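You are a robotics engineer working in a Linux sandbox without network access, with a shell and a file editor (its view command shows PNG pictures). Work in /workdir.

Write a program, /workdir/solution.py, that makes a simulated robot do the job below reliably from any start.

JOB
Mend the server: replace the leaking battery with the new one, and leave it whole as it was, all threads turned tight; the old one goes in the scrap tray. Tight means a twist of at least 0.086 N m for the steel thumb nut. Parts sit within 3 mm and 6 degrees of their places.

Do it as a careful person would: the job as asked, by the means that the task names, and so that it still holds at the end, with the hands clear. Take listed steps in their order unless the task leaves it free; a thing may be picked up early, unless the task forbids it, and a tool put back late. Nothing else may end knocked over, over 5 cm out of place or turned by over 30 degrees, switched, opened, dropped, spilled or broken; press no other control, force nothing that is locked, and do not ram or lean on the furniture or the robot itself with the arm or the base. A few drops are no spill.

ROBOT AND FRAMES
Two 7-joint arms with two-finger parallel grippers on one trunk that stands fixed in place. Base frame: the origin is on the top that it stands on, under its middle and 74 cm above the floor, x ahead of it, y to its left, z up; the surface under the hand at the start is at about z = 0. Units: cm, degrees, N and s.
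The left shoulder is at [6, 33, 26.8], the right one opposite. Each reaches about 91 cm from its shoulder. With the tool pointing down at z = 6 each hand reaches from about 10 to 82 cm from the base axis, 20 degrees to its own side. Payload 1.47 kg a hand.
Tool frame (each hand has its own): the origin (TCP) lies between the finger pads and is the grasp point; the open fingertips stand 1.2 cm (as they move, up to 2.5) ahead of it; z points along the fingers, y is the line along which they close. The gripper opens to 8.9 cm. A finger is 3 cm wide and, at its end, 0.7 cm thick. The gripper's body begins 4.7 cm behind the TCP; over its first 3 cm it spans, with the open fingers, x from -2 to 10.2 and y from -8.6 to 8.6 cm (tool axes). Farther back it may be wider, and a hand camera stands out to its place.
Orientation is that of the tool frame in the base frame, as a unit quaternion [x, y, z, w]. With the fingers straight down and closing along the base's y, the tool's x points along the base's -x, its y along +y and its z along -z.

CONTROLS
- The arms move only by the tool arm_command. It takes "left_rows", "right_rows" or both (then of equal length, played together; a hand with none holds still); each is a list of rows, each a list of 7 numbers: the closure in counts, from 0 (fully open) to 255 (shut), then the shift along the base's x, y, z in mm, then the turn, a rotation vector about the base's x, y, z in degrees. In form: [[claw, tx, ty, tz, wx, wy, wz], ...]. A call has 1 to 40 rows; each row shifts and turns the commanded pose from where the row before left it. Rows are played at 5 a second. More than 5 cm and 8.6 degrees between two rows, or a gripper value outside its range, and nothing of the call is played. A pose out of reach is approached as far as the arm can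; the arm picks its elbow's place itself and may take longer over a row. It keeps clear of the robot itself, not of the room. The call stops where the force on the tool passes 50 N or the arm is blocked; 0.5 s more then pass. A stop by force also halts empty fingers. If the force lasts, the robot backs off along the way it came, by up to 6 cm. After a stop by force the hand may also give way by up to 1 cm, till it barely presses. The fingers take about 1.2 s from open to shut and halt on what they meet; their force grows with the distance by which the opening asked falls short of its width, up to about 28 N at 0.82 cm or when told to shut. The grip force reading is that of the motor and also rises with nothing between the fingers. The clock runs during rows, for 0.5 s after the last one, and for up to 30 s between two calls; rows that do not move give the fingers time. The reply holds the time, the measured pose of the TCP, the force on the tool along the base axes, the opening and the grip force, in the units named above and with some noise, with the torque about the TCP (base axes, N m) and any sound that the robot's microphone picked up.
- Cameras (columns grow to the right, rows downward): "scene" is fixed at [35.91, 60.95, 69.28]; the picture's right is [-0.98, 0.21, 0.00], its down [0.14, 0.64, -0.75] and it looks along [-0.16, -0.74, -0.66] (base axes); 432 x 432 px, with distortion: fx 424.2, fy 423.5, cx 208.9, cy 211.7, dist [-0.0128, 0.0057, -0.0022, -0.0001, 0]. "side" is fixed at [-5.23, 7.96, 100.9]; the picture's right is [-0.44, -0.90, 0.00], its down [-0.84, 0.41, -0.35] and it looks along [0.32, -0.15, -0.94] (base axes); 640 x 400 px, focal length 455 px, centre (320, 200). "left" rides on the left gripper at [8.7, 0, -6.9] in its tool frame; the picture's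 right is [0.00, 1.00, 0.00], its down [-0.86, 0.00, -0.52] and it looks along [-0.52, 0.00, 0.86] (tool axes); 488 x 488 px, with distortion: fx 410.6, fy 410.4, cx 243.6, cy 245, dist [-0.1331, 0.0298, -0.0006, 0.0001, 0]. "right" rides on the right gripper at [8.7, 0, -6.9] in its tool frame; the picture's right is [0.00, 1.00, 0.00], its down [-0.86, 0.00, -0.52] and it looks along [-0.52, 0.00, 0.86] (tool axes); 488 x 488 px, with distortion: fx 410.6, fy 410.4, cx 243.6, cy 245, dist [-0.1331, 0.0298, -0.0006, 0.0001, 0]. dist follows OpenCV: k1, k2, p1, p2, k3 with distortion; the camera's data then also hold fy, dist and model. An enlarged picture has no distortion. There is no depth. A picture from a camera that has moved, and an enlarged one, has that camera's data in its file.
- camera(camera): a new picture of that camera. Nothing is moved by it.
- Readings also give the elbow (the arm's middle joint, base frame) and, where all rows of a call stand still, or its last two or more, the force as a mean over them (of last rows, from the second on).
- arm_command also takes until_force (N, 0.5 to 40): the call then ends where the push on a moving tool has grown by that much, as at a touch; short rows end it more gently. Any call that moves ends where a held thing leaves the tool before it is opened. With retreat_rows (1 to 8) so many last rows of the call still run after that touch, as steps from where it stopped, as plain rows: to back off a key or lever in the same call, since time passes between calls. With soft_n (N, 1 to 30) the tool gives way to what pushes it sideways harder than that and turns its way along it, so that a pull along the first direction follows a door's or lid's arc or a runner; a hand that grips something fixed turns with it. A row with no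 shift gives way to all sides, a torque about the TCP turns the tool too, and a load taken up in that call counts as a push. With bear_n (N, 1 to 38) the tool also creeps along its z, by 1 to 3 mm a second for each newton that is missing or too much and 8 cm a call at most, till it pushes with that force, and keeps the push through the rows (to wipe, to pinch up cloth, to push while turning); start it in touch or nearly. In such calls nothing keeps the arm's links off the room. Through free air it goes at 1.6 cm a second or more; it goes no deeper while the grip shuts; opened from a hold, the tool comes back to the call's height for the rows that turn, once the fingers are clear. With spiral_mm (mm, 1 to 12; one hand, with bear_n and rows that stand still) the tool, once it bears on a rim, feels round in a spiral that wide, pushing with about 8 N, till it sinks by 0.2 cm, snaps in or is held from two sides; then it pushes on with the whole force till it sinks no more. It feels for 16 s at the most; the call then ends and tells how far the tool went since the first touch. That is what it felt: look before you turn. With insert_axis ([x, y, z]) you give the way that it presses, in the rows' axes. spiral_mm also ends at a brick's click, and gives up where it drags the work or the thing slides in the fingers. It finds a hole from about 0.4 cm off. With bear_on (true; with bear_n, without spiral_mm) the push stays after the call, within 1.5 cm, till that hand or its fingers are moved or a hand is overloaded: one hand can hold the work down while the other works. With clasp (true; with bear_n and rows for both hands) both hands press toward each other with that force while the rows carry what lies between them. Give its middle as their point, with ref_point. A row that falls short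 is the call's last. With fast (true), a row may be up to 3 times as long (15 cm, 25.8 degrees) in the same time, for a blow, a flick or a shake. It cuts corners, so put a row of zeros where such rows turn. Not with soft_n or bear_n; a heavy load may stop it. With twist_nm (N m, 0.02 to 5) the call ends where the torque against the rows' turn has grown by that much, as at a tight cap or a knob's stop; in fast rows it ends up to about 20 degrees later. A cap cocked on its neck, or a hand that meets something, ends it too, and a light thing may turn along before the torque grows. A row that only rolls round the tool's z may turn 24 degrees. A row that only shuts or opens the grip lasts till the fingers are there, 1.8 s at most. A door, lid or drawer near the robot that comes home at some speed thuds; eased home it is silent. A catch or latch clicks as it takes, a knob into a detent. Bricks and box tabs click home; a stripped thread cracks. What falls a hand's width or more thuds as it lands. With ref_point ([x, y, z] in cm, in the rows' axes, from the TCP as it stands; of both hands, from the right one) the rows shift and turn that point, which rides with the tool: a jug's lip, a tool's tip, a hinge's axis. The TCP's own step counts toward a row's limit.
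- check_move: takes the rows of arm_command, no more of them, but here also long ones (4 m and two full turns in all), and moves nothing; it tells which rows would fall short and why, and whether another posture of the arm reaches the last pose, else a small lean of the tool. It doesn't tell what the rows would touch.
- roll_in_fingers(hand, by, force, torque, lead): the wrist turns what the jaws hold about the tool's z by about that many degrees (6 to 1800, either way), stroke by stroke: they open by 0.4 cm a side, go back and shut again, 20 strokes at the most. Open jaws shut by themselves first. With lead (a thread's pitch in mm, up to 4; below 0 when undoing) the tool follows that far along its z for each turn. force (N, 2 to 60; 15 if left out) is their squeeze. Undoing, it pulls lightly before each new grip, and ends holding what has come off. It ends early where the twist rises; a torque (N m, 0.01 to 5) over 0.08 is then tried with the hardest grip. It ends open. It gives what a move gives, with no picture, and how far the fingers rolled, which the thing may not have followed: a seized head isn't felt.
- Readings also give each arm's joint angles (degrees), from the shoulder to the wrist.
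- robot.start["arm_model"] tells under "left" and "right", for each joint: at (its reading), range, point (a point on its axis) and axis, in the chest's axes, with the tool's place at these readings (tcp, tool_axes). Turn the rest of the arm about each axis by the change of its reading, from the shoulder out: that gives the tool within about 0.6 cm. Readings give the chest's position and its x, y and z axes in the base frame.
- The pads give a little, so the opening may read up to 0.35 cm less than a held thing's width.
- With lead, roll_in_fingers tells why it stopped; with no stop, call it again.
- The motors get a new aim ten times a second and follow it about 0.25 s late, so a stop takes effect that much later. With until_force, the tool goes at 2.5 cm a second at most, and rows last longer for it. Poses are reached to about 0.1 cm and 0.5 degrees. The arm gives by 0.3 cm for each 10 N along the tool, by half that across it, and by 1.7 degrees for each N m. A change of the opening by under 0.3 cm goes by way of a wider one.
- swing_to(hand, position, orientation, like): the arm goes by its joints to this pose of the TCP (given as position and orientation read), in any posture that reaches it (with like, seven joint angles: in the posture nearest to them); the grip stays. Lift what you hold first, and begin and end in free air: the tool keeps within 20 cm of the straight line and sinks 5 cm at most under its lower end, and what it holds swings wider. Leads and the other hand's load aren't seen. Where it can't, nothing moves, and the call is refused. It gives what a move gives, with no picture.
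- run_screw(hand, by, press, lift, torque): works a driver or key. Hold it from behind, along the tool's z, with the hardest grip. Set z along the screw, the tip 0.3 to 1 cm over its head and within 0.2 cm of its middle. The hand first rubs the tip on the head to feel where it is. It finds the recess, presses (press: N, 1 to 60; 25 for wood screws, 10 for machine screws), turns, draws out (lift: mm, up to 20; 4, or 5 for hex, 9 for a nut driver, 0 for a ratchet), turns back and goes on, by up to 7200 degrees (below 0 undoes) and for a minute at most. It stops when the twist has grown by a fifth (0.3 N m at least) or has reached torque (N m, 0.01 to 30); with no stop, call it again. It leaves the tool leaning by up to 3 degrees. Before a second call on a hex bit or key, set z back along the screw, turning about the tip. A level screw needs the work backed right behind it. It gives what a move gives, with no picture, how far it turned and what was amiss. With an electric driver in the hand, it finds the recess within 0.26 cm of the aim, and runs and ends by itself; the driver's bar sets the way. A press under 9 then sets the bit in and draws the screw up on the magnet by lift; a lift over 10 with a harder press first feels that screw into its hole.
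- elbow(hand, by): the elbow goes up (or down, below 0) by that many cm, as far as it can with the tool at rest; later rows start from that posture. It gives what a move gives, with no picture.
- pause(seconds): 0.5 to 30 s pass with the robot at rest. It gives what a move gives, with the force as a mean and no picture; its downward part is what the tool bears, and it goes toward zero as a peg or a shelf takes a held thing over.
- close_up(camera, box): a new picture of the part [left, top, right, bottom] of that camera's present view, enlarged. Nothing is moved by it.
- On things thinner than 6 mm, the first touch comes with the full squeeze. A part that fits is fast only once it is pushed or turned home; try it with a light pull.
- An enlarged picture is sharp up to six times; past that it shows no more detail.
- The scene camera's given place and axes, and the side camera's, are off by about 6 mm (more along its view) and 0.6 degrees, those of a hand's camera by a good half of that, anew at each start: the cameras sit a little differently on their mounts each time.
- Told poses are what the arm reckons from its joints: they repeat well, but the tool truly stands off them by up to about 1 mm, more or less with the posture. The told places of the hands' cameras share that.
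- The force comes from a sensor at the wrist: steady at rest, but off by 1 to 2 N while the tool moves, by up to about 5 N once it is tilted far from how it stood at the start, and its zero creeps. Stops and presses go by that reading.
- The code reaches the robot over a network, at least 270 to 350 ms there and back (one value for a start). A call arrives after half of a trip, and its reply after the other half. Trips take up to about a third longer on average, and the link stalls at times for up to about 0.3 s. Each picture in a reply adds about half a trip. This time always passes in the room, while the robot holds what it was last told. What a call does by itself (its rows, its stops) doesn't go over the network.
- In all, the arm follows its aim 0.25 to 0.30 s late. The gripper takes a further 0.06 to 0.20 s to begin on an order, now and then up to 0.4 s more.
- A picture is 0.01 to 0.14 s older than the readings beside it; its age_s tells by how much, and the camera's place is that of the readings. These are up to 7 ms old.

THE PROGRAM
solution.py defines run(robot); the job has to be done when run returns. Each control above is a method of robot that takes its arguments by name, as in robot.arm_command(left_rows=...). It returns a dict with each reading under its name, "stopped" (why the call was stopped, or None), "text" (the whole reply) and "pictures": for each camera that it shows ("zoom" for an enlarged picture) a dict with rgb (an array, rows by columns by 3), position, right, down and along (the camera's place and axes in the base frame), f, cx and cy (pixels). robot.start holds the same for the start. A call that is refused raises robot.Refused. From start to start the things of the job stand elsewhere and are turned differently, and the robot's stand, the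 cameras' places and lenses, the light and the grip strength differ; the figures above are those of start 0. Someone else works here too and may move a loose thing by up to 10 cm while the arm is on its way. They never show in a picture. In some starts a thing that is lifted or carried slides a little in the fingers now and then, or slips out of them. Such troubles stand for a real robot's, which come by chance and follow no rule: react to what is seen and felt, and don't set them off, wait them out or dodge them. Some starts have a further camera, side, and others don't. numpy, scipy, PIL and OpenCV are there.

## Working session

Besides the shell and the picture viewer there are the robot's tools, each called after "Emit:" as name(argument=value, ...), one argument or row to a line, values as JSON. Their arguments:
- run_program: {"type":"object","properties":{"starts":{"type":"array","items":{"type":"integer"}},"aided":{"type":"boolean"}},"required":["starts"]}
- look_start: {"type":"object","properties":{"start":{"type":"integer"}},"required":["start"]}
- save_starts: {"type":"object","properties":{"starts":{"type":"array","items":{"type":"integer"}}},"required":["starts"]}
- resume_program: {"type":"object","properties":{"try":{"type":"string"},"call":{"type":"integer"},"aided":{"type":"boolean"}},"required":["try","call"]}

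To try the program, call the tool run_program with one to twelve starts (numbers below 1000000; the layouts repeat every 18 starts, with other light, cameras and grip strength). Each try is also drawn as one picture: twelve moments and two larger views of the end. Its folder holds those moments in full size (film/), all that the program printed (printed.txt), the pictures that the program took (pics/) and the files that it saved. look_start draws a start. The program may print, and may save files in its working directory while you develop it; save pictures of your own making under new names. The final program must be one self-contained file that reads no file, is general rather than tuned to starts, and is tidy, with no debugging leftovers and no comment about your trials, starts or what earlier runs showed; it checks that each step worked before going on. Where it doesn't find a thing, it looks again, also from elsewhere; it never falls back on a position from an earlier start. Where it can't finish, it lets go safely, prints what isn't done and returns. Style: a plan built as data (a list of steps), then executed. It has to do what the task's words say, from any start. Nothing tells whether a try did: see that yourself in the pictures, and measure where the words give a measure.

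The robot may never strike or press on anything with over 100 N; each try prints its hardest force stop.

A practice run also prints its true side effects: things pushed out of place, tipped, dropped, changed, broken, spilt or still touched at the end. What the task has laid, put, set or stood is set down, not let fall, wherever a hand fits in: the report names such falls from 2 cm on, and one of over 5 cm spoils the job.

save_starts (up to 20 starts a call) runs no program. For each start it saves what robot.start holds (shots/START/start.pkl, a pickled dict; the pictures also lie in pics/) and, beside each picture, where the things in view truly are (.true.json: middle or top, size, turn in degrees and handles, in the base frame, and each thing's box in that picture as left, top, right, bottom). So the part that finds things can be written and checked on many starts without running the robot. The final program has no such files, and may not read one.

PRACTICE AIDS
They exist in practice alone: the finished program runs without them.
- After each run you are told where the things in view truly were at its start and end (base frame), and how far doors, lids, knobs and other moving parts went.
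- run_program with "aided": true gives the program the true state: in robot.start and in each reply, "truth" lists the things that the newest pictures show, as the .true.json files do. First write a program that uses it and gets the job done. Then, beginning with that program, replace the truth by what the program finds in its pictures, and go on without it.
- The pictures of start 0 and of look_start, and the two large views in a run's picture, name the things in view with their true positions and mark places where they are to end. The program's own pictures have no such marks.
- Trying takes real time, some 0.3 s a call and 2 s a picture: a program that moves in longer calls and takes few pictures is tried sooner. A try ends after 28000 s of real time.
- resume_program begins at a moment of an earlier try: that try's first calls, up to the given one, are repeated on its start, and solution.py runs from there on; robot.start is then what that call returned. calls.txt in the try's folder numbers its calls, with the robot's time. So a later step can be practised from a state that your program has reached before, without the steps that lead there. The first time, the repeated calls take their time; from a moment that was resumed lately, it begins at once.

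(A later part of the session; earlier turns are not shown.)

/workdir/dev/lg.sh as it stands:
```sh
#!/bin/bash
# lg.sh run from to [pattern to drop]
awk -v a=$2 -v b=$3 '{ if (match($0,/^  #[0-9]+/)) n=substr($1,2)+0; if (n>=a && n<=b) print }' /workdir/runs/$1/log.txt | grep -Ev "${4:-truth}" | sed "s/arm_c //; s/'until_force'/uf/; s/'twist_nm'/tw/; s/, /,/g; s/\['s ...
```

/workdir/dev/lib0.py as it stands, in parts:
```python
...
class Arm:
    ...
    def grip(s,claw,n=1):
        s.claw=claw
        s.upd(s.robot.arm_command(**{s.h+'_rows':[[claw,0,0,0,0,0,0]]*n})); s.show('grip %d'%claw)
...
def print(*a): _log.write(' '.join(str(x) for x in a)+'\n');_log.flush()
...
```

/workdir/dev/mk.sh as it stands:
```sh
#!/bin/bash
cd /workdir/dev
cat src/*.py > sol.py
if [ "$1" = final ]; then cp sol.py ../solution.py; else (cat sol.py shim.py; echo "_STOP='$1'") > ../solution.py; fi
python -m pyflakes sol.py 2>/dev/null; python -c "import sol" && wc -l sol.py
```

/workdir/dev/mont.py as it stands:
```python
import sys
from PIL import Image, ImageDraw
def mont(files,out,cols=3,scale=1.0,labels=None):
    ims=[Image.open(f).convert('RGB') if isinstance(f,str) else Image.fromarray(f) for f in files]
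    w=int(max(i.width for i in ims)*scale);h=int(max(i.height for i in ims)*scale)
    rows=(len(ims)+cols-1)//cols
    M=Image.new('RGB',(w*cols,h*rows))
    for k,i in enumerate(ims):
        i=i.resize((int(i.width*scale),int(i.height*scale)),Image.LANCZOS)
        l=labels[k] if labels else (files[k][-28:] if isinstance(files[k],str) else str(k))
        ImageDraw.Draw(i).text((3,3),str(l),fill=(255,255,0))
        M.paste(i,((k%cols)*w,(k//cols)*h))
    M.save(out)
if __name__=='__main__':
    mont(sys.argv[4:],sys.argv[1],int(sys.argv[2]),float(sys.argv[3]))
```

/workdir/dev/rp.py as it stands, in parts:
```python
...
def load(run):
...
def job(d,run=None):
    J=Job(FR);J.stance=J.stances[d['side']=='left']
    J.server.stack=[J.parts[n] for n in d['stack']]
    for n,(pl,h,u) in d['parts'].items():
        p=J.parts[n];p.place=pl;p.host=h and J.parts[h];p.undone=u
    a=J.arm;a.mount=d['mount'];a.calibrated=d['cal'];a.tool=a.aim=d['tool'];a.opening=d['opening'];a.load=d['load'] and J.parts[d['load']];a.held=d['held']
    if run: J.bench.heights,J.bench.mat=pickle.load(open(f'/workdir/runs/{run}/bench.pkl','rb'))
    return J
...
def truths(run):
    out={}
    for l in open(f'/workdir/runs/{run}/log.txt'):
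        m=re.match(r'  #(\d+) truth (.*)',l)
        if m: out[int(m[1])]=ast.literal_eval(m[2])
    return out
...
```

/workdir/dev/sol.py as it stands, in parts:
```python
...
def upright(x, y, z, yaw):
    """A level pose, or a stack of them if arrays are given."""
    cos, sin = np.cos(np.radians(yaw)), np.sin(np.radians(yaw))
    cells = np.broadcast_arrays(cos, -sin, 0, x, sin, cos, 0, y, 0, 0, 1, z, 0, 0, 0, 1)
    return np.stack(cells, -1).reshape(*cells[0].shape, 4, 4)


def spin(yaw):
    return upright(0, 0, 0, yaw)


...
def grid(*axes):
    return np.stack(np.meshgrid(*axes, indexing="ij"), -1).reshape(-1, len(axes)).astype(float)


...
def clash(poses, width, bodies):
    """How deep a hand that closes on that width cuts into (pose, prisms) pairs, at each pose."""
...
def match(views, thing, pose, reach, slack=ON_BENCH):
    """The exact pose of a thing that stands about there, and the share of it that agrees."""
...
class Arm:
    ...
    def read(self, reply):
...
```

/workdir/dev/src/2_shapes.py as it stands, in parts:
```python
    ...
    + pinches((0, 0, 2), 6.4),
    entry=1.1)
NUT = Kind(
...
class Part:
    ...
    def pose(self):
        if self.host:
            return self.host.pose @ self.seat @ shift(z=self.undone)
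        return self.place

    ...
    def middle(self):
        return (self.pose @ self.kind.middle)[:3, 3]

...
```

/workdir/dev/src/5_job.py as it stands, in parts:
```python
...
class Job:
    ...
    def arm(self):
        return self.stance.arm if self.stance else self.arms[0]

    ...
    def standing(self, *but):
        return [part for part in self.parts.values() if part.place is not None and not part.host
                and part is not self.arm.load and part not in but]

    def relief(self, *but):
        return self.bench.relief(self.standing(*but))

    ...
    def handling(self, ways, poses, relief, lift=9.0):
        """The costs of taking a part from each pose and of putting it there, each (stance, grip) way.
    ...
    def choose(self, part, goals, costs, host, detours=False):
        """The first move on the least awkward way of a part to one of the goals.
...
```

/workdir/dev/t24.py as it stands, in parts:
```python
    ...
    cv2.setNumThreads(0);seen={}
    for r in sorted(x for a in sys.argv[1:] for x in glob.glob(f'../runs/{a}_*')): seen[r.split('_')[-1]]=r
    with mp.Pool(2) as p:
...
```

```bash
cd /workdir/dev; cat sh.sh; cat vw.py; W=200 C=120 ./sh.sh 032_start77 560 640 'sightings|colour_share|truth| fit |arm_c'; cat p2.py | head -40
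```

```text
#!/bin/bash
./lg.sh "$@" | sed 's/ q \[[^]]*\] el \[[^]]*\] */ /; s/STOP in row/STOP/; s/(\(left\|right\) hand)//' | cut -c1-${C:-130}
from rp import *
from mont import *
ims=[]
for a in sys.argv[2:]:
    r,ns=a.split(':');D=load(r)
    for n in ns.split(','):
        im=cv2.imdecode(D[int(n)]['rgb'],1).copy();cv2.putText(im,r[4:]+' '+n,(4,20),0,.6,(255,255,0),2);ims.append(im)
mont(ims,'../view/a.png',4,float(sys.argv[1]))
 > find drive board
 > views_round drive board 27
 > adopt rightN
  #564 t1093 swing l 0  <12.82 21.24 114.66 y120.3 T43.9> w 0.99 F [0.4,0.6,-0.8] Tz -0.08 
  #565 t1096 swing r 0  <35.74 -3.33 33.05 y45.0 T179.8> w 8.85 F [-0.3,0.1,1.1] Tz 0.01 
 > calibrate drive board
 = views_round drive board 27 -> v569,573,577,581 
 = run -> (<18.98 8.79 0.64 y-125.1 T27.7> 0.75) (4.7s)
 > views_round drive board 13.34 -1
 > adopt rightN
 > calibrate drive board
 = views_round drive board 13.34 -1 -> v586,590,594,598 
 = run -> (<18.96 8.83 0.71 y54.8 T26.1> 0.66) (4.4s)
 = found <18.96 8.83 0.71 y54.8 T26.1> -> None 
 = choose drive board -> inf None None None False 
 = choose drive board -> 72.57 leftF G2.2E <28.00 -6.65 0.00 y-60.0 t0.0,0.0> False (3.6s)
 = choose left nut -> 48.26 rightN G2.1E <24.00 27.35 0.00 y-120.0 t0.0,0.0> True (1.2s)
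 = choose left nut -> 48.47 rightN G2.1E <22.00 27.35 0.00 y-90.0 t0.0,0.0> True (15.6s)
 > adopt rightN
 > calibrate left nut
 > inspect left nut <20.00 7.27 2.82 y60.0 T180.0>
 > grasp left nut G2.1E
!! SETBACK the right hand met something
 > recover
 = choose drive board -> inf None None None False 
 = choose drive board -> 72.57 leftF G2.2E <28.00 -6.65 0.00 y-60.0 t0.0,0.0> False (3.7s)
 = choose left nut -> 53.75 rightN G2.1E <24.00 27.35 0.00 y-120.0 t0.0,0.0> True (1.2s)
 = choose left nut -> 53.96 rightN G2.1E <22.00 27.35 0.00 y-90.0 t0.0,0.0> True (14.4s)
 > adopt rightN
 > calibrate left nut
 > inspect left nut <20.07 7.24 2.82 y60.1 T180.0>
 > grasp left nut G2.1E
!! SETBACK the hand met something on its way to the left nut
 > recover
 = choose drive board -> inf None None None False 
 = choose drive board -> 72.57 leftF G2.2E <28.00 -6.65 0.00 y-60.0 t0.0,0.0> False (3.2s)
 = choose left nut -> 57.82 leftN G2.1E <30.00 -0.65 0.00 y90.0 t0.0,0.0> True (1.1s)
 = choose left nut -> 57.82 leftN G2.1E <30.00 -0.65 0.00 y90.0 t0.0,0.0> True (13.2s)
 > adopt leftN
  #627 t1252 swing r 0  <12.80 -21.24 114.64 y-120.1 T44.2> w 4.47 F [2.4,4.2,1.4] Tz 0.01 
  #628 t1255 swing l 0  <35.73 3.28 32.97 y-45.1 T179.7> w 0.99 F [0.5,0.3,-0.3] Tz -0.02 
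 > calibrate left nut
 > inspect left nut <19.87 7.30 2.82 y59.3 T180.0>
!! SETBACK the left nut is not where it was
 > recover
 > find left nut
 > views_round left nut 27
 > adopt leftN
 > calibrate left nut
def run(robot):
    class A(Arm):
        def __init__(s,robot,side):
            s.robot,s.side=robot,side;s.read(robot.start);s.aim=s.tool;s.closure=255;s.load=None;s.sightings=1
        def read(s,r):
            if 'sound' in r.get('text',''): print([l for l in r['text'].split('\n') if 'sound' in l])
            return Arm.read(s,r)
    a=A(robot,'left')
    def P(t):
        T=robot.camera(camera='left')['truth'];T=T['things'] if isinstance(T,dict) else T
        n=min((o for o in T if 'nut' in o['name']),key=lambda o:norm(o['centre'][:2]-a.tool[:2,3]))
        print(t,'z%.2f y%.0f w%.2f'%(a.tool[2,3],yaw_of(a.tool),a.opening),a.force.round(1),a.torque[2],n['centre'],n['yaw'],[o['yaw'] for o in T if 'cover' in o['name']])
    def pull(f=2.5):
        g=a.aim;h=a.go(shift(z=0.7)@g,pace=0.08,until_force=f);P('pull held=%s'%h);a.go(g,pace=0.1);return h
    def turn(d,rise=0):
        s=a.roll(0,d,rise,twist_nm=0.1);P('turn %d stop=%s'%(d,s))
    P('start')
```

```bash
cd /workdir/dev; W=200 C=120 ./sh.sh 032_start89 470 600 'sightings|colour_share|truth| fit |camer'
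```

```text
  #470 t900 r 1  <46.02 -17.95 12.26 y-0.1 T179.8> w 2.6 F [-0.3,-0.7,0.3] Tz 0.01 
  #472 t903 r 5  <46.09 -17.99 13.41 y0.5 T179.6> w 2.6 F [-0.2,-0.7,0.3] Tz 0.0 
  #474 t904 r 3 {uf: 9.0} <46.06 -17.97 12.46 y0.5 T179.6> w 2.6 F [-0.1,-0.6,0.6] Tz 0.01 
  #475 t906 r 1  <46.06 -17.96 12.46 y0.5 T179.7> w 2.6 F [-0.1,-0.8,0.5] Tz 0.01 
  #476 t908 r 7 {uf: 6.0} <46.07 -17.96 10.20 y0.5 T179.7> w 2.6 F [0.0,-0.6,0.5] Tz 0.01 
  #477 t910 r 1  <46.09 -17.95 10.23 y0.5 T179.7> w 1.2 F [0.2,-0.8,0.6] Tz 0.02 
  #479 t912 r 4 {uf: 5} <46.07 -17.97 11.77 y0.5 T179.7> w 1.2 F [-0.4,-0.7,-0.8] Tz 0.01 
 = lifts -> True 
 > insert cover <0.00 0.00 1.00 y0.0 t0.0,0.0> 0
 > inspect server <24.86 23.88 11.19 y-61.6 T180.0>
  #481 t917 r 21  <17.13 12.86 20.40 y-61.5 T179.9> w 1.2 F [-0.3,-0.7,-0.6] Tz 0.01 
 > poise <24.77 23.87 0.98 y-61.8 t-0.0,-0.0> 8.08
  #484 t921 r 10  <24.85 23.86 20.43 y-61.5 T179.9> w 1.2 F [-0.3,-0.8,-0.4] Tz 0.0 
 = HOLD cover <-0.06 0.00 10.25 y0.0 T180.0> change [0. 0. 0. 0. 0. 0.] None
  #487 t924 r 4 {uf: 9.0} <24.84 23.89 19.26 y-61.5 T179.9> w 1.2 F [-0.3,-0.9,-0.4] Tz 0.01 
  #488 t925 r 2 {uf: 9.0} <24.89 23.77 19.28 y-62.0 T179.9> w 1.2 F [-0.3,-1.0,-0.5] Tz 0.0 
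  #489 t927 r 2 {uf: 9.0} <24.78 23.74 19.31 y-62.0 T179.9> w 1.2 F [-0.4,-0.8,-0.5] Tz 0.01 
  #490 t928 r 1  <24.76 23.86 19.28 y-62.0 T179.9> w 1.2 F [-0.2,-0.7,-0.4] Tz 0.01 
  #491 t937 r 40 {uf: 3.0} <24.77 23.83 13.29 y-61.5 T179.9> w 1.2 F [-0.2,-0.8,-0.4] Tz 0.0 
  #492 t940 r 17 {uf: 3.0} <24.82 23.86 11.95 y-61.5 T180.0> w 1.2 F [-0.2,-0.6,1.0] Tz 0.01 STOP 12 : the force on the 
 = lower <24.77 23.87 0.98 y-61.8 t-0.0,-0.0> -0.45 -> 0.72 
  #493 t947 r 33 {'bear_n': 4.0} <24.79 23.83 11.95 y-61.6 T179.8> w 1.2 F [0.5,-0.7,3.1] Tz -0.07 
  #494 t948 r 1  <24.79 23.83 11.95 y-61.6 T179.8> w 1.2 F [0.6,-0.7,3.1] Tz -0.06 
  #495 t950 r 8 {uf: 6.0} <24.80 23.82 11.95 y-61.6 T179.8> w 1.2 F [0.3,-0.3,1.5] Tz -0.05 STOP 4 : the force on the to
 = lower <24.75 23.91 0.98 y-61.6 t0.0,-0.2> -0.45 6.00 -> 0.72 
  #496 t958 r 33 {'bear_n': 4.0} <24.78 23.78 11.93 y-61.5 T179.9> w 1.2 F [-1.0,-1.7,3.6] Tz -0.01 
  #497 t959 r 1  <24.78 23.78 11.93 y-61.5 T179.9> w 1.2 F [-0.9,-1.7,3.7] Tz -0.01 
  #498 t960 r 8 {uf: 6.0} <24.79 23.90 11.93 y-61.5 T179.8> w 1.2 F [-0.3,-1.1,1.4] Tz 0.0 STOP 4 : the force on the too
 = lower <24.73 23.85 0.98 y-61.5 t0.1,-0.1> -0.45 6.00 -> 0.70 
  #499 t965 r 18  <24.83 23.83 20.39 y-61.5 T179.8> w 1.2 F [-0.3,-0.9,-0.5] Tz 0.0 
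 > inspect server <24.80 23.81 11.23 y-61.8 T180.0>
  #501 t968 r 10  <17.09 12.79 20.36 y-62.0 T179.8> w 1.2 F [-0.3,-0.8,-0.5] Tz 0.0 
 > poise <24.77 23.89 0.98 y-61.3 t-0.0,-0.1> 8.08
  #504 t972 r 10  <24.82 23.56 20.29 y-61.4 T179.8> w 0.0 F [-0.2,-0.7,0.8] Tz 0.0 STOP 10 : the held thing left the too
!! SETBACK the cover slipped out of the fingers
 > recover
  #505 t973 r 1  <24.77 23.57 20.32 y-61.3 T179.7> w 0.99 F [-0.2,-0.7,0.5] Tz 0.0 
  #506 t975 r 2  <24.75 23.60 23.58 y-61.3 T179.7> w 0.99 F [-0.2,-0.5,0.6] Tz 0.0 
 > find cover
 > views_round cover 27
 > adopt rightN
 > calibrate cover
  #509 t979 r 7  <26.54 16.88 27.07 y-75.0 T179.7> w 8.79 F [-0.4,-0.7,0.5] Tz 0.0 
  #513 t984 r 16  <30.19 21.60 27.05 y14.8 T179.7> w 8.79 F [-0.2,-0.7,0.6] Tz 0.01 
  #517 t989 r 14  <22.21 22.97 27.07 y89.9 T179.7> w 8.79 F [-0.2,-0.5,0.7] Tz 0.01 
  #521 t996 r 21  <19.77 18.59 27.08 y-135.0 T179.9> w 8.79 F [-0.4,-0.6,0.5] Tz 0.01 
 = views_round cover 27 -> v510,514,518,522 
 = run -> (<18.12 23.55 4.22 y145.2 T98.6> 0.75) (5.0s)
 > views_round cover 18.42 -1
 > adopt rightN
 > calibrate cover
  #525 t1008 r 23  <16.34 19.76 18.43 y75.0 T180.0> w 8.79 F [-0.2,-0.6,0.5] Tz 0.01 
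  #529 t1012 r 10  <22.24 24.32 18.48 y30.3 T179.9> w 8.79 F [-0.2,-0.7,0.5] Tz 0.01 
  #533 t1017 r 12  <22.28 17.27 18.38 y-30.2 T179.9> w 8.79 F [-0.3,-0.6,0.4] Tz 0.01 
  #537 t1021 r 10  <17.98 14.03 18.39 y-74.8 T179.9> w 8.79 F [-0.2,-0.6,0.5] Tz 0.0 
 = views_round cover 18.42 -1 -> v526,530,534,538 
 = run -> (<18.14 23.56 4.31 y145.2 T99.4> 0.72) (4.8s)
 = found <18.14 23.56 4.31 y145.2 T99.4> -> None 
 = choose cover -> inf None None None False 
 = choose cover -> inf None None None False (3.0s)
 = choose left nut -> 61.90 rightN G2.1E <38.00 13.89 0.00 y180.0 t0.0,0.0> True (1.4s)
 = choose left nut -> 61.90 rightN G2.1E <38.00 13.89 0.00 y-90.0 t0.0,0.0> True (17.4s)
 > adopt rightN
 > calibrate left nut
 > inspect left nut <18.00 13.98 2.82 y-15.0 T180.0>
  #540 t1050 r 7  <17.95 14.03 13.56 y-37.4 T179.8> w 8.79 F [-0.5,-0.7,0.7] Tz 0.0 
  #541 t1053 r 5 {uf: 9.0} <18.01 13.97 10.17 y-14.9 T179.7> w 8.79 F [-0.4,-0.7,0.4] Tz 0.0 
 = choose left nut -> 61.90 rightN G2.1E <38.00 13.89 0.00 y180.0 t0.0,0.0> True (1.4s)
 = choose left nut -> 29.39 rightN G2.1 <38.00 13.89 0.00 y120.0 t0.0,0.0> True (17.0s)
 > adopt rightN
 > calibrate left nut
 > inspect left nut <18.57 13.16 2.84 y75.4 T180.0>
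  #544 t1077 r 16  <18.64 13.13 10.28 y75.5 T179.7> w 8.79 F [-0.3,-0.9,0.6] Tz 0.0 
!! SETBACK the left nut is not where it was
 > recover
  #546 t1078 r 1  <18.64 13.12 10.25 y75.3 T179.8> w 8.79 F [-0.4,-0.7,0.5] Tz 0.01 
  #547 t1080 r 2  <18.64 13.12 10.25 y75.3 T179.8> w 8.79 F [-0.3,-0.8,0.6] Tz 0.01 
 > find left nut
 > views_round left nut 27
 > adopt leftN
  #549 t1085 r 20  <35.75 -3.31 33.02 y45.0 T179.7> w 8.79 F [-0.3,-0.8,0.3] Tz 0.0 
  #550 t1088 swing r 0  <12.86 -21.20 114.64 y-120.0 T44.0> w 8.79 F [0.0,-1.1,1.2] Tz 0.06 
  #551 t1090 swing l 0  <35.73 3.35 33.02 y-45.0 T179.7> w 8.84 F [0.7,0.7,-0.3] Tz 0.02 
 > calibrate left nut
  #554 t1097 l 26  <17.16 10.72 27.01 y149.7 T179.8> w 8.84 F [1.0,0.5,-0.2] Tz 0.02 
  #558 t1103 l 19  <16.95 7.09 26.96 y-105.1 T179.9> w 8.84 F [1.0,1.0,-0.1] Tz 0.02 
  #562 t1108 l 16  <25.54 12.02 26.97 y-15.1 T179.9> w 8.84 F [1.0,0.4,-0.6] Tz 0.02 
  #566 t1114 l 19  <23.13 14.24 27.04 y89.8 T179.7> w 8.84 F [1.1,0.7,-0.4] Tz 0.01 
 = views_round left nut 27 -> v555,559,563,567 
 = run -> (<18.69 13.77 -0.05 y0.9 t0.4,2.1> 0.84) (4.5s)
 > views_round left nut 12.29 -1
 > adopt leftN
 > calibrate left nut
  #570 t1123 l 6  <23.02 14.15 14.79 y89.8 T179.6> w 8.84 F [1.0,1.0,-0.5] Tz 0.02 
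  #571 t1125 l 2 {uf: 9.0} <23.02 14.20 12.31 y89.8 T179.6> w 8.84 F [0.9,0.5,-0.1] Tz 0.02 
  #575 t1131 l 19  <25.40 12.04 12.29 y-15.2 T179.7> w 8.84 F [1.0,0.9,-0.6] Tz 0.01 
  #579 t1136 l 16  <16.82 7.16 12.32 y-105.1 T179.6> w 8.84 F [1.0,0.6,-0.4] Tz 0.02 
  #583 t1142 l 19  <16.92 10.75 12.28 y150.0 T179.5> w 8.84 F [0.8,0.7,-0.7] Tz 0.02 
 = views_round left nut 12.29 -1 -> v572,576,580,584 
 = run -> (<18.69 13.79 0.05 y-108.7 t0.1,0.4> 0.82) (4.6s)
 = found <18.70 13.80 0.00 y-108.7 t0.0,0.0> -> None 
 = choose cover -> inf None None None False 
 = choose cover -> inf None None None False (2.7s)
 = choose left nut -> 64.20 rightN G2.1E <38.00 13.89 0.00 y-90.0 t0.0,0.0> True (1.4s)
 = choose left nut -> 32.18 leftN G2.1 <36.00 31.89 0.00 y180.0 t0.0,0.0> True (17.1s)
 > adopt leftN
 > calibrate left nut
 > inspect left nut <18.45 13.09 2.85 y71.3 T180.0>
  #586 t1172 l 11  <20.06 6.12 11.84 y-147.4 T180.0> w 8.84 F [1.0,0.6,-0.6] Tz 0.02 
  #587 t1180 l 30 {uf: 9.0} <21.22 9.13 10.41 y71.0 T179.7> w 8.84 F [1.4,0.7,-0.4] Tz 0.02 
 > grasp left nut G2.1
  #589 t1182 l 1  <21.22 9.11 10.41 y71.0 T179.7> w 3.51 F [1.4,0.8,-0.7] Tz 0.02 
  #591 t1185 l 6  <18.42 13.22 11.58 y71.0 T179.7> w 3.51 F [1.4,0.4,-0.7] Tz 0.02 
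  #593 t1189 l 16 {uf: 9.0} <18.40 13.31 4.57 y71.0 T179.7> w 3.51 F [1.3,0.5,-0.6] Tz 0.02 
  #594 t1190 l 2 {uf: 9.0} <18.43 13.14 4.41 y71.0 T179.7> w 3.51 F [1.1,0.5,-0.5] Tz 0.03 
  #595 t1191 l 1  <18.43 13.15 4.41 y71.0 T179.8> w 3.51 F [1.2,0.7,-0.2] Tz 0.02 
  #596 t1193 l 5 {uf: 6.0} <18.46 13.08 2.93 y71.0 T179.8> w 3.51 F [1.3,0.9,-0.3] Tz 0.02 
  #597 t1195 l 1  <18.46 13.07 2.94 y71.0 T179.8> w 2.13 F [1.6,0.5,-0.5] Tz 0.02 
  #599 t1200 l 19 {uf: 5} <18.46 13.11 12.06 y71.0 T179.8> w 2.13 F [1.6,0.5,-0.8] Tz 0.02 
 = lifts -> True 
 > set_down left nut <36.00 31.89 0.00 y180.0 t0.0,0.0>
 > poise <36.00 31.89 0.00 y180.0 t0.0,0.0> 2.20
```

```bash
cd /workdir/dev; python vw.py 0.6 032_start77:569,577,586,594 032_start89:510,518,526,534
```

```text
(no output)
```

View /workdir/view/a.png

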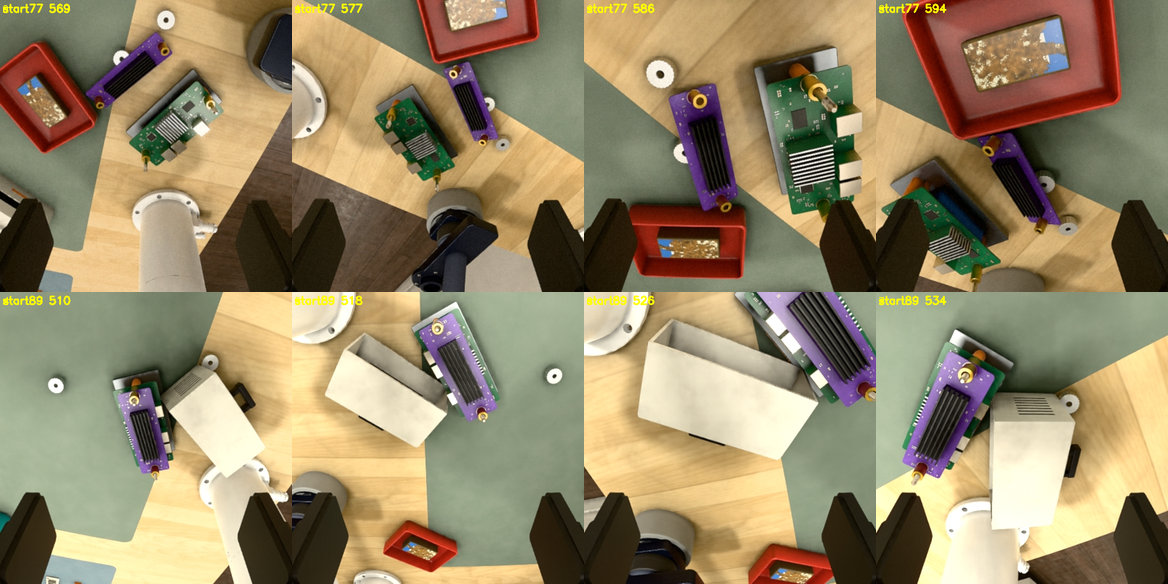

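```bash
cd /workdir/dev; ls ../runs | tr '\n' ' '; cat t24.py | head -40; grep -c "slipped" ../runs/*/log.txt | grep -v ':0' | sed 's/..\/runs\///; s/\/log.txt//' | tr '\n' ' '
```

```text
002_start14 003_start14 004_start14 005_start14 006_start0 006_start14 006_start3 006_start6 007_start14 008_start14 009_start14 010_start14 011_start11 011_start29 012_start11 012_start29 013_start14 014_start14 014_start2 015_start0 015_start1 015_start11 015_start12 015_start15 015_start17 015_start2 015_start3 015_start4 015_start5 015_start8 015_start9 016_start14 016_start9 017_start0 017_start11 017_start14 017_start9 018_start0 018_start11 018_start14 018_start9 019_start11 020_start10 020_start18 020_start19 020_start20 020_start21 020_start22 020_start23 020_start30 020_start33 020_start35 020_start47 020_start7 021_start36 021_start37 021_start38 021_start39 021_start40 021_start42 021_start43 021_start44 021_start45 021_start46 021_start49 021_start52 022_start23 023_start10 023_start18 023_start19 023_start20 023_start21 023_start22 023_start23 023_start30 023_start33 023_start35 023_start47 023_start7 024_start19 025_start19 025_start20 025_start22 025_start23 025_start24 025_start26 025_start27 025_start30 025_start31 025_start33 025_start47 025_start7 026_start19 026_start20 026_start22 026_start23 026_start24 026_start26 026_start27 026_start30 026_start31 026_start33 026_start47 026_start7 027_start22 027_start24 027_start27 027_start31 027_start46 027_start54 027_start57 027_start58 027_start67 027_start68 027_start70 027_start71 028_start22 028_start55 028_start56 028_start58 028_start59 028_start61 028_start62 028_start65 028_start68 028_start69 028_start71 028_start76 029_start76 030_start76 031_start76 032_start72 032_start73 032_start74 032_start75 032_start76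 032_start77 032_start78 032_start81 032_start82 032_start84 032_start88 032_start89 from rp import *
import glob,multiprocessing as mp
def one(r):
    r=r.split('/')[-1];D=load(r);T=truths(r);J=Job(FR);J.stance=J.stances[0]
    ds=[d for d in D.values() if d['parts']['server'][0] is None][:20];vs=[view(d) for d in ds]
    for side in('left','right'):
        own=[v for v,d in zip(vs,ds) if d['side']==side]
        if not own: return r+' none'
        c=colour_cast(own[:5])
        for v in own: v.cast=c
    for v in vs: J.bench.carve(v)
    allT=[t for d in ds for t in T.get(d['n'],[])];o=[]
    for th in (J.server,J.tray,J.spare):
        sh=[];m=sol.match
        def mm(*a,**k): x=m(*a,**k);sh.append(round(float(x[1]),2));return x
        sol.match=mm;ok=J.recognise(vs,th,(25,0),70);sol.match=m
        t=ok and tr(allT,th.name,th.pose);o.append('%s %s'%('%.1f'%norm(th.pose[:2,3]-t[1][:2]) if t else ok,sh))
    return r+' '+' | '.join(o)
if __name__=='__main__':
    cv2.setNumThreads(0);seen={}
    for r in sorted(x for a in sys.argv[1:] for x in glob.glob(f'../runs/{a}_*')): seen[r.split('_')[-1]]=r
    with mp.Pool(2) as p:
        for s in p.imap(one,list(seen.values())): print(s.replace(', ',' ').replace('0.','.'))
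018_start9:1 020_start19:1 020_start20:1 020_start22:1 021_start44:1 023_start10:2 023_start18:4 023_start19:1 023_start20:2 023_start21:2 023_start22:4 023_start30:3 023_start33:1 023_start35:2 023_start47:1 023_start7:2 025_start19:3 025_start20:1 026_start19:1 026_start23:1 026_start24:1 027_start22:1 027_start27:3 027_start54:2 027_start71:1 028_start22:1 028_start56:2 028_start58:1 028_start61:2 028_start71:4 028_start76:1 032_start76:1 032_start77:2 032_start82:2 032_start88:4 032_start89:1 
```

```bash
cd /workdir/dev; cat > t26.py <<'E'
from rp import *
import glob
out=[]
for r in sorted(glob.glob('../runs/02[3-8]_*')+glob.glob('../runs/03[2-9]_*')):
    r=r.split('/')[-1]
    try: lines=open(f'../runs/{r}/log.txt').read().split('\n')
    except: continue
    if not any('slipped' in l for l in lines): continue
    D=load(r);n=0;want=None
    for l in lines:
        m=re.match(r'  #(\d+)',l)
        if m: n=int(m[1])
        m=re.match(r'!! SETBACK the (.*) slipped',l)
        if m: want=m[1]
        if want and l.startswith(' = found'):
            later=[k for k in D if k>n]
            if later:
                d=dict(D[min(later)]);d['rgb']=None;out.append((r,n,want,d))
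            want=None
pickle.dump(out,open('fallen.pkl','wb'));print(len(out))
E
python t26.py
cat > t27.py <<'E'
from rp import *
import multiprocessing as mp
F=pickle.load(open('fallen.pkl','rb'))
def mk(i):
    r,n,name,d=F[i];d=dict(d);d['load']=None;J=job(d,r);p=J.parts[name]
    for a in J.arms: a.calibrated=True
    return J,p
def goals(J,p):
    if p.name=='leaking battery':
        x, yaw = grid((0, -1, 1), range(0, 360, 30)).T
        return J.tray.pose@upright(x, 0, 0.3, yaw),0.2 * abs(x) + 0.3 * (yaw % 180 > 0), J.tray
    s=J.server.pose@p.seat@spin(np.arange(0,360,30 if p.kind.round else 360));return s,np.zeros(len(s)),J.server
def one(i):
    J,p=mk(i);r,n,name,d=F[i];t=time.time()
    c=J.choose(p,*goals(J,p))
    if c.cost>10: c=min(c,J.choose(p,*goals(J,p),True),key=lambda c:c.cost)
    return '%d %s #%d %s %s T%.0f %s-> %.0f %s (%.0fs)'%(i,r[:3]+r[9:],n,name,p.middle.round(1),np.degrees(np.arccos(np.clip(p.pose[2,2],-1,1))),'H'*bool(p.host),c.cost,c.stance and '%s%d G%.1f'%(c.stance.arm.side[0],c.stance.flip,c.grip.width),time.time()-t)
if __name__=='__main__':
    cv2.setNumThreads(0)
    with mp.Pool(2) as p:
        for s in p.imap(one,[int(a) for a in sys.argv[1:]] or range(len(F))): print(s)
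E
sed -i 's/^    entry=1.1)/    entry=1.1, tumbles="xy")/' src/2_shapes.py; ./mk.sh ""; python t27.py
```

```text
54
1994 sol.py
0 02310 #168 left nut [ 28.9 -19.2   9.1] T0 -> 6 l0 G2.1 (18s)
1 02318 #267 main board [16.5 -2.4  4.2] T0 H-> 0 l0 G3.0 (0s)
2 02318 #339 battery clamp [ 19.6 -13.1   3. ] T5 -> 7 l0 G1.8 (4s)
3 02318 #414 leaking battery [16.6 -2.4  1.9] T0 H-> 0 l0 G3.7 (0s)
4 02318 #488 new battery [27.  -5.5  0.9] T0 -> 0 l0 G3.7 (0s)
5 02320 #167 left nut [20.7  1.   0.8] T0 -> 1 l0 G2.1 (0s)
6 02321 #295 battery clamp [43.4 24.4  2.4] T0 -> 2 l0 G1.8 (0s)
7 02321 #367 leaking battery [31.  15.9  1.3] T9 -> 56 l0 G3.7 (8s)
8 02322 #295 battery clamp [ 36.6 -12.    2.4] T0 -> 6 r1 G1.8 (0s)
9 02322 #468 leaking battery [ 31.7 -34.2   0.9] T3 -> 24 r0 G7.0 (9s)
10 02322 #607 new battery [ 14.5 -18.8   1. ] T3 -> 4 r1 G3.7 (0s)
11 02322 #663 new battery [ 41.8 -13.    0.9] T177 -> 45 r0 G3.7 (9s)
12 02330 #303 drive board [34.6 -3.6  0.3] T0 -> 2 l0 G2.2 (0s)
13 02330 #374 battery clamp [ 12.2 -12.5   3.4] T0 H-> 2 l0 G1.8 (0s)
14 02330 #480 new battery [26.2 -9.7  0.9] T180 -> 110 r0 G3.7 (9s)
15 02335 #196 left nut [22.2 29.   9.1] T0 -> 8 r0 G2.1 (14s)
16 02335 #334 right nut [34.2 24.   0.5] T180 -> 50 l0 G2.1 (15s)
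17 02347 #291 cover [ 43.7 -40.1   5.6] T150 -> 122 r0 G6.4 (5s)
18 0237 #150 left nut [33.2 18.7  8.7] T0 -> 7 l0 G2.1 (13s)
19 02519 #148 left nut [35.8 10.6  0.8] T0 -> 0 l0 G2.1 (0s)
20 02519 #257 drive board [30.1 20.6  6.2] T0 H-> 0 l0 G2.2 (0s)
21 02519 #331 main board [47.9 -7.6  0.5] T0 -> 0 l0 G3.0 (0s)
22 02520 #314 leaking battery [17.4 11.1  1.9] T0 H-> 1 l0 G3.7 (0s)
23 02619 #312 leaking battery [32.6 11.9  1. ] T0 -> 12 l0 G7.0 (6s)
24 02623 #330 main board [38.  -1.5  0.5] T0 -> 3 r0 G3.0 (0s)
25 02624 #458 left nut [27.9 18.1  9.1] T0 H-> 0 l0 G2.1 (0s)
26 02722 #359 leaking battery [ 36.9 -30.9   1.9] T90 -> 53 r-1 G1.9 (8s)
27 02727 #233 drive board [31.6 22.5  6.2] T0 H-> 0 l0 G2.2 (0s)
28 02727 #415 new battery [25.1  8.3  0.9] T0 -> 0 l0 G3.7 (0s)
29 02727 #468 new battery [25.2  8.3  0.9] T0 -> 0 r0 G3.7 (0s)
30 02754 #203 right nut [12.9 -6.2  9. ] T135 -> 34 l0 G2.1 (14s)
31 02754 #336 right nut [35.8  8.1  1. ] T90 -> 17 r0 G2.1 (14s)
32 02771 #568 left nut [28.8 25.3 13.1] T0 -> 6 r0 G2.1 (15s)
33 02822 #162 left nut [ 24.6 -20.7   9.1] T0 H-> 0 l0 G2.1 (0s)
34 02856 #325 battery clamp [17.5 11.2  3.5] T0 H-> 0 r0 G1.8 (0s)
35 02856 #436 new battery [31.9  9.8  0.9] T0 -> 0 r0 G3.7 (0s)
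36 02858 #361 leaking battery [ 17.4 -49.9   1.3] T1 -> 28 r-1 G3.7 (9s)
37 02861 #408 main board [ 34.7 -17.7   0.5] T0 -> 0 l0 G3.0 (0s)
38 02861 #562 left nut [34.1  7.3  0.8] T0 -> 0 l0 G2.1 (0s)
39 02871 #451 main board [37.4 -2.3  0.5] T0 -> 0 r0 G3.0 (0s)
40 02871 #681 right nut [18.6 10.3  0.5] T179 -> 37 r0 G2.1 (15s)
41 02871 #730 right nut [18.6 10.2  0.5] T180 -> 37 r0 G2.1 (15s)
42 02871 #845 right nut [ 31.5 -11.8   1. ] T97 -> 18 l0 G2.1 (14s)
43 02876 #162 left nut [ 24.6 -20.7   9.1] T0 H-> 0 l0 G2.1 (0s)
44 03276 #260 drive board [ 19.3 -19.4   0.3] T0 -> 16 l0 G2.2 (4s)
45 03277 #502 main board [30.   0.9  0.5] T0 -> 2 r0 G3.0 (0s)
46 03277 #598 drive board [18.9  8.9  1. ] T26 -> 72 l1 G2.2 (4s)
47 03282 #248 cover [31.4  2.6  3.4] T0 -> 0 l0 G1.2 (0s)
48 03282 #412 leaking battery [ 34.3 -20.4   2. ] T0 H-> 5 r1 G3.7 (0s)
49 03288 #228 cover [16.7  0.5  4.4] T0 H-> 0 l0 G1.2 (0s)
50 03288 #478 main board [28.  12.7  0.9] T15 -> 10 l0 G3.0 (3s)
51 03288 #560 main board [29.8  7.3  0.9] T15 -> 7 r0 G3.0 (3s)
52 03288 #737 cover [34.4 21.3  3.4] T0 -> 0 l0 G1.2 (0s)
53 03289 #538 cover [16.2 20.8  3.8] T99 -> 28 l1 G3.9 (4s)
```

```bash
cd /workdir/dev; python - <<'E'
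from t27 import *
from mont import *
ims=[]
for i in (7,11,14,16,26,36,40,17):
    r,n,name,d=F[i];D=load(r);k=max(k for k in D if k<=n)
    im=cv2.imdecode(D[k]['rgb'],1).copy();cv2.putText(im,'%d %s'%(i,name),(4,24),0,.8,(255,255,0),2);ims.append(im)
    J,p=mk(i);ways=list(itertools.product(J.stances,p.kind.grips))
    first=J.handling(ways,p.pose[None],J.bench.relief([]),9)[0][:,0];others=[t.body for t in J.standing(p)]
    o=sorted((first[k]+np.interp(dd,(-1.5,-.3,0,.3),(0,1,10,60)),first[k],dd,ways[k][1].width) for k in np.flatnonzero(np.isfinite(first)) for dd in [clash(p.pose@ways[k][1].pose,ways[k][1].width,others)])
    print(i,np.array(o[:2]).round(1).tolist())
mont(ims,'../view/a.png',4,.55)
E
```

```text
7 [[48.2, 0.0, 0.2, 3.7], [48.3, 0.1, 0.2, 3.7]]
11 [[6.4, 6.4, -1.8, 3.7], [6.5, 6.5, -1.8, 3.7]]
14 [[63.0, 3.0, 0.7, 7.0], [63.0, 3.0, 0.7, 3.7]]
16 [[3.9, 3.9, -2.5, 2.2], [3.9, 3.9, -2.5, 2.2]]
26 [[9.3, 8.5, -0.5, 1.9], [9.3, 8.5, -0.5, 1.9]]
36 [[17.8, 4.5, 0.0, 3.7], [23.8, 4.5, 0.1, 3.7]]
40 [[4.0, 4.0, -3.4, 2.2], [4.0, 4.0, -2.2, 2.2]]
17 [[84.4, 84.4, -6.6, 6.4], [84.4, 84.4, -6.6, 6.4]]
```

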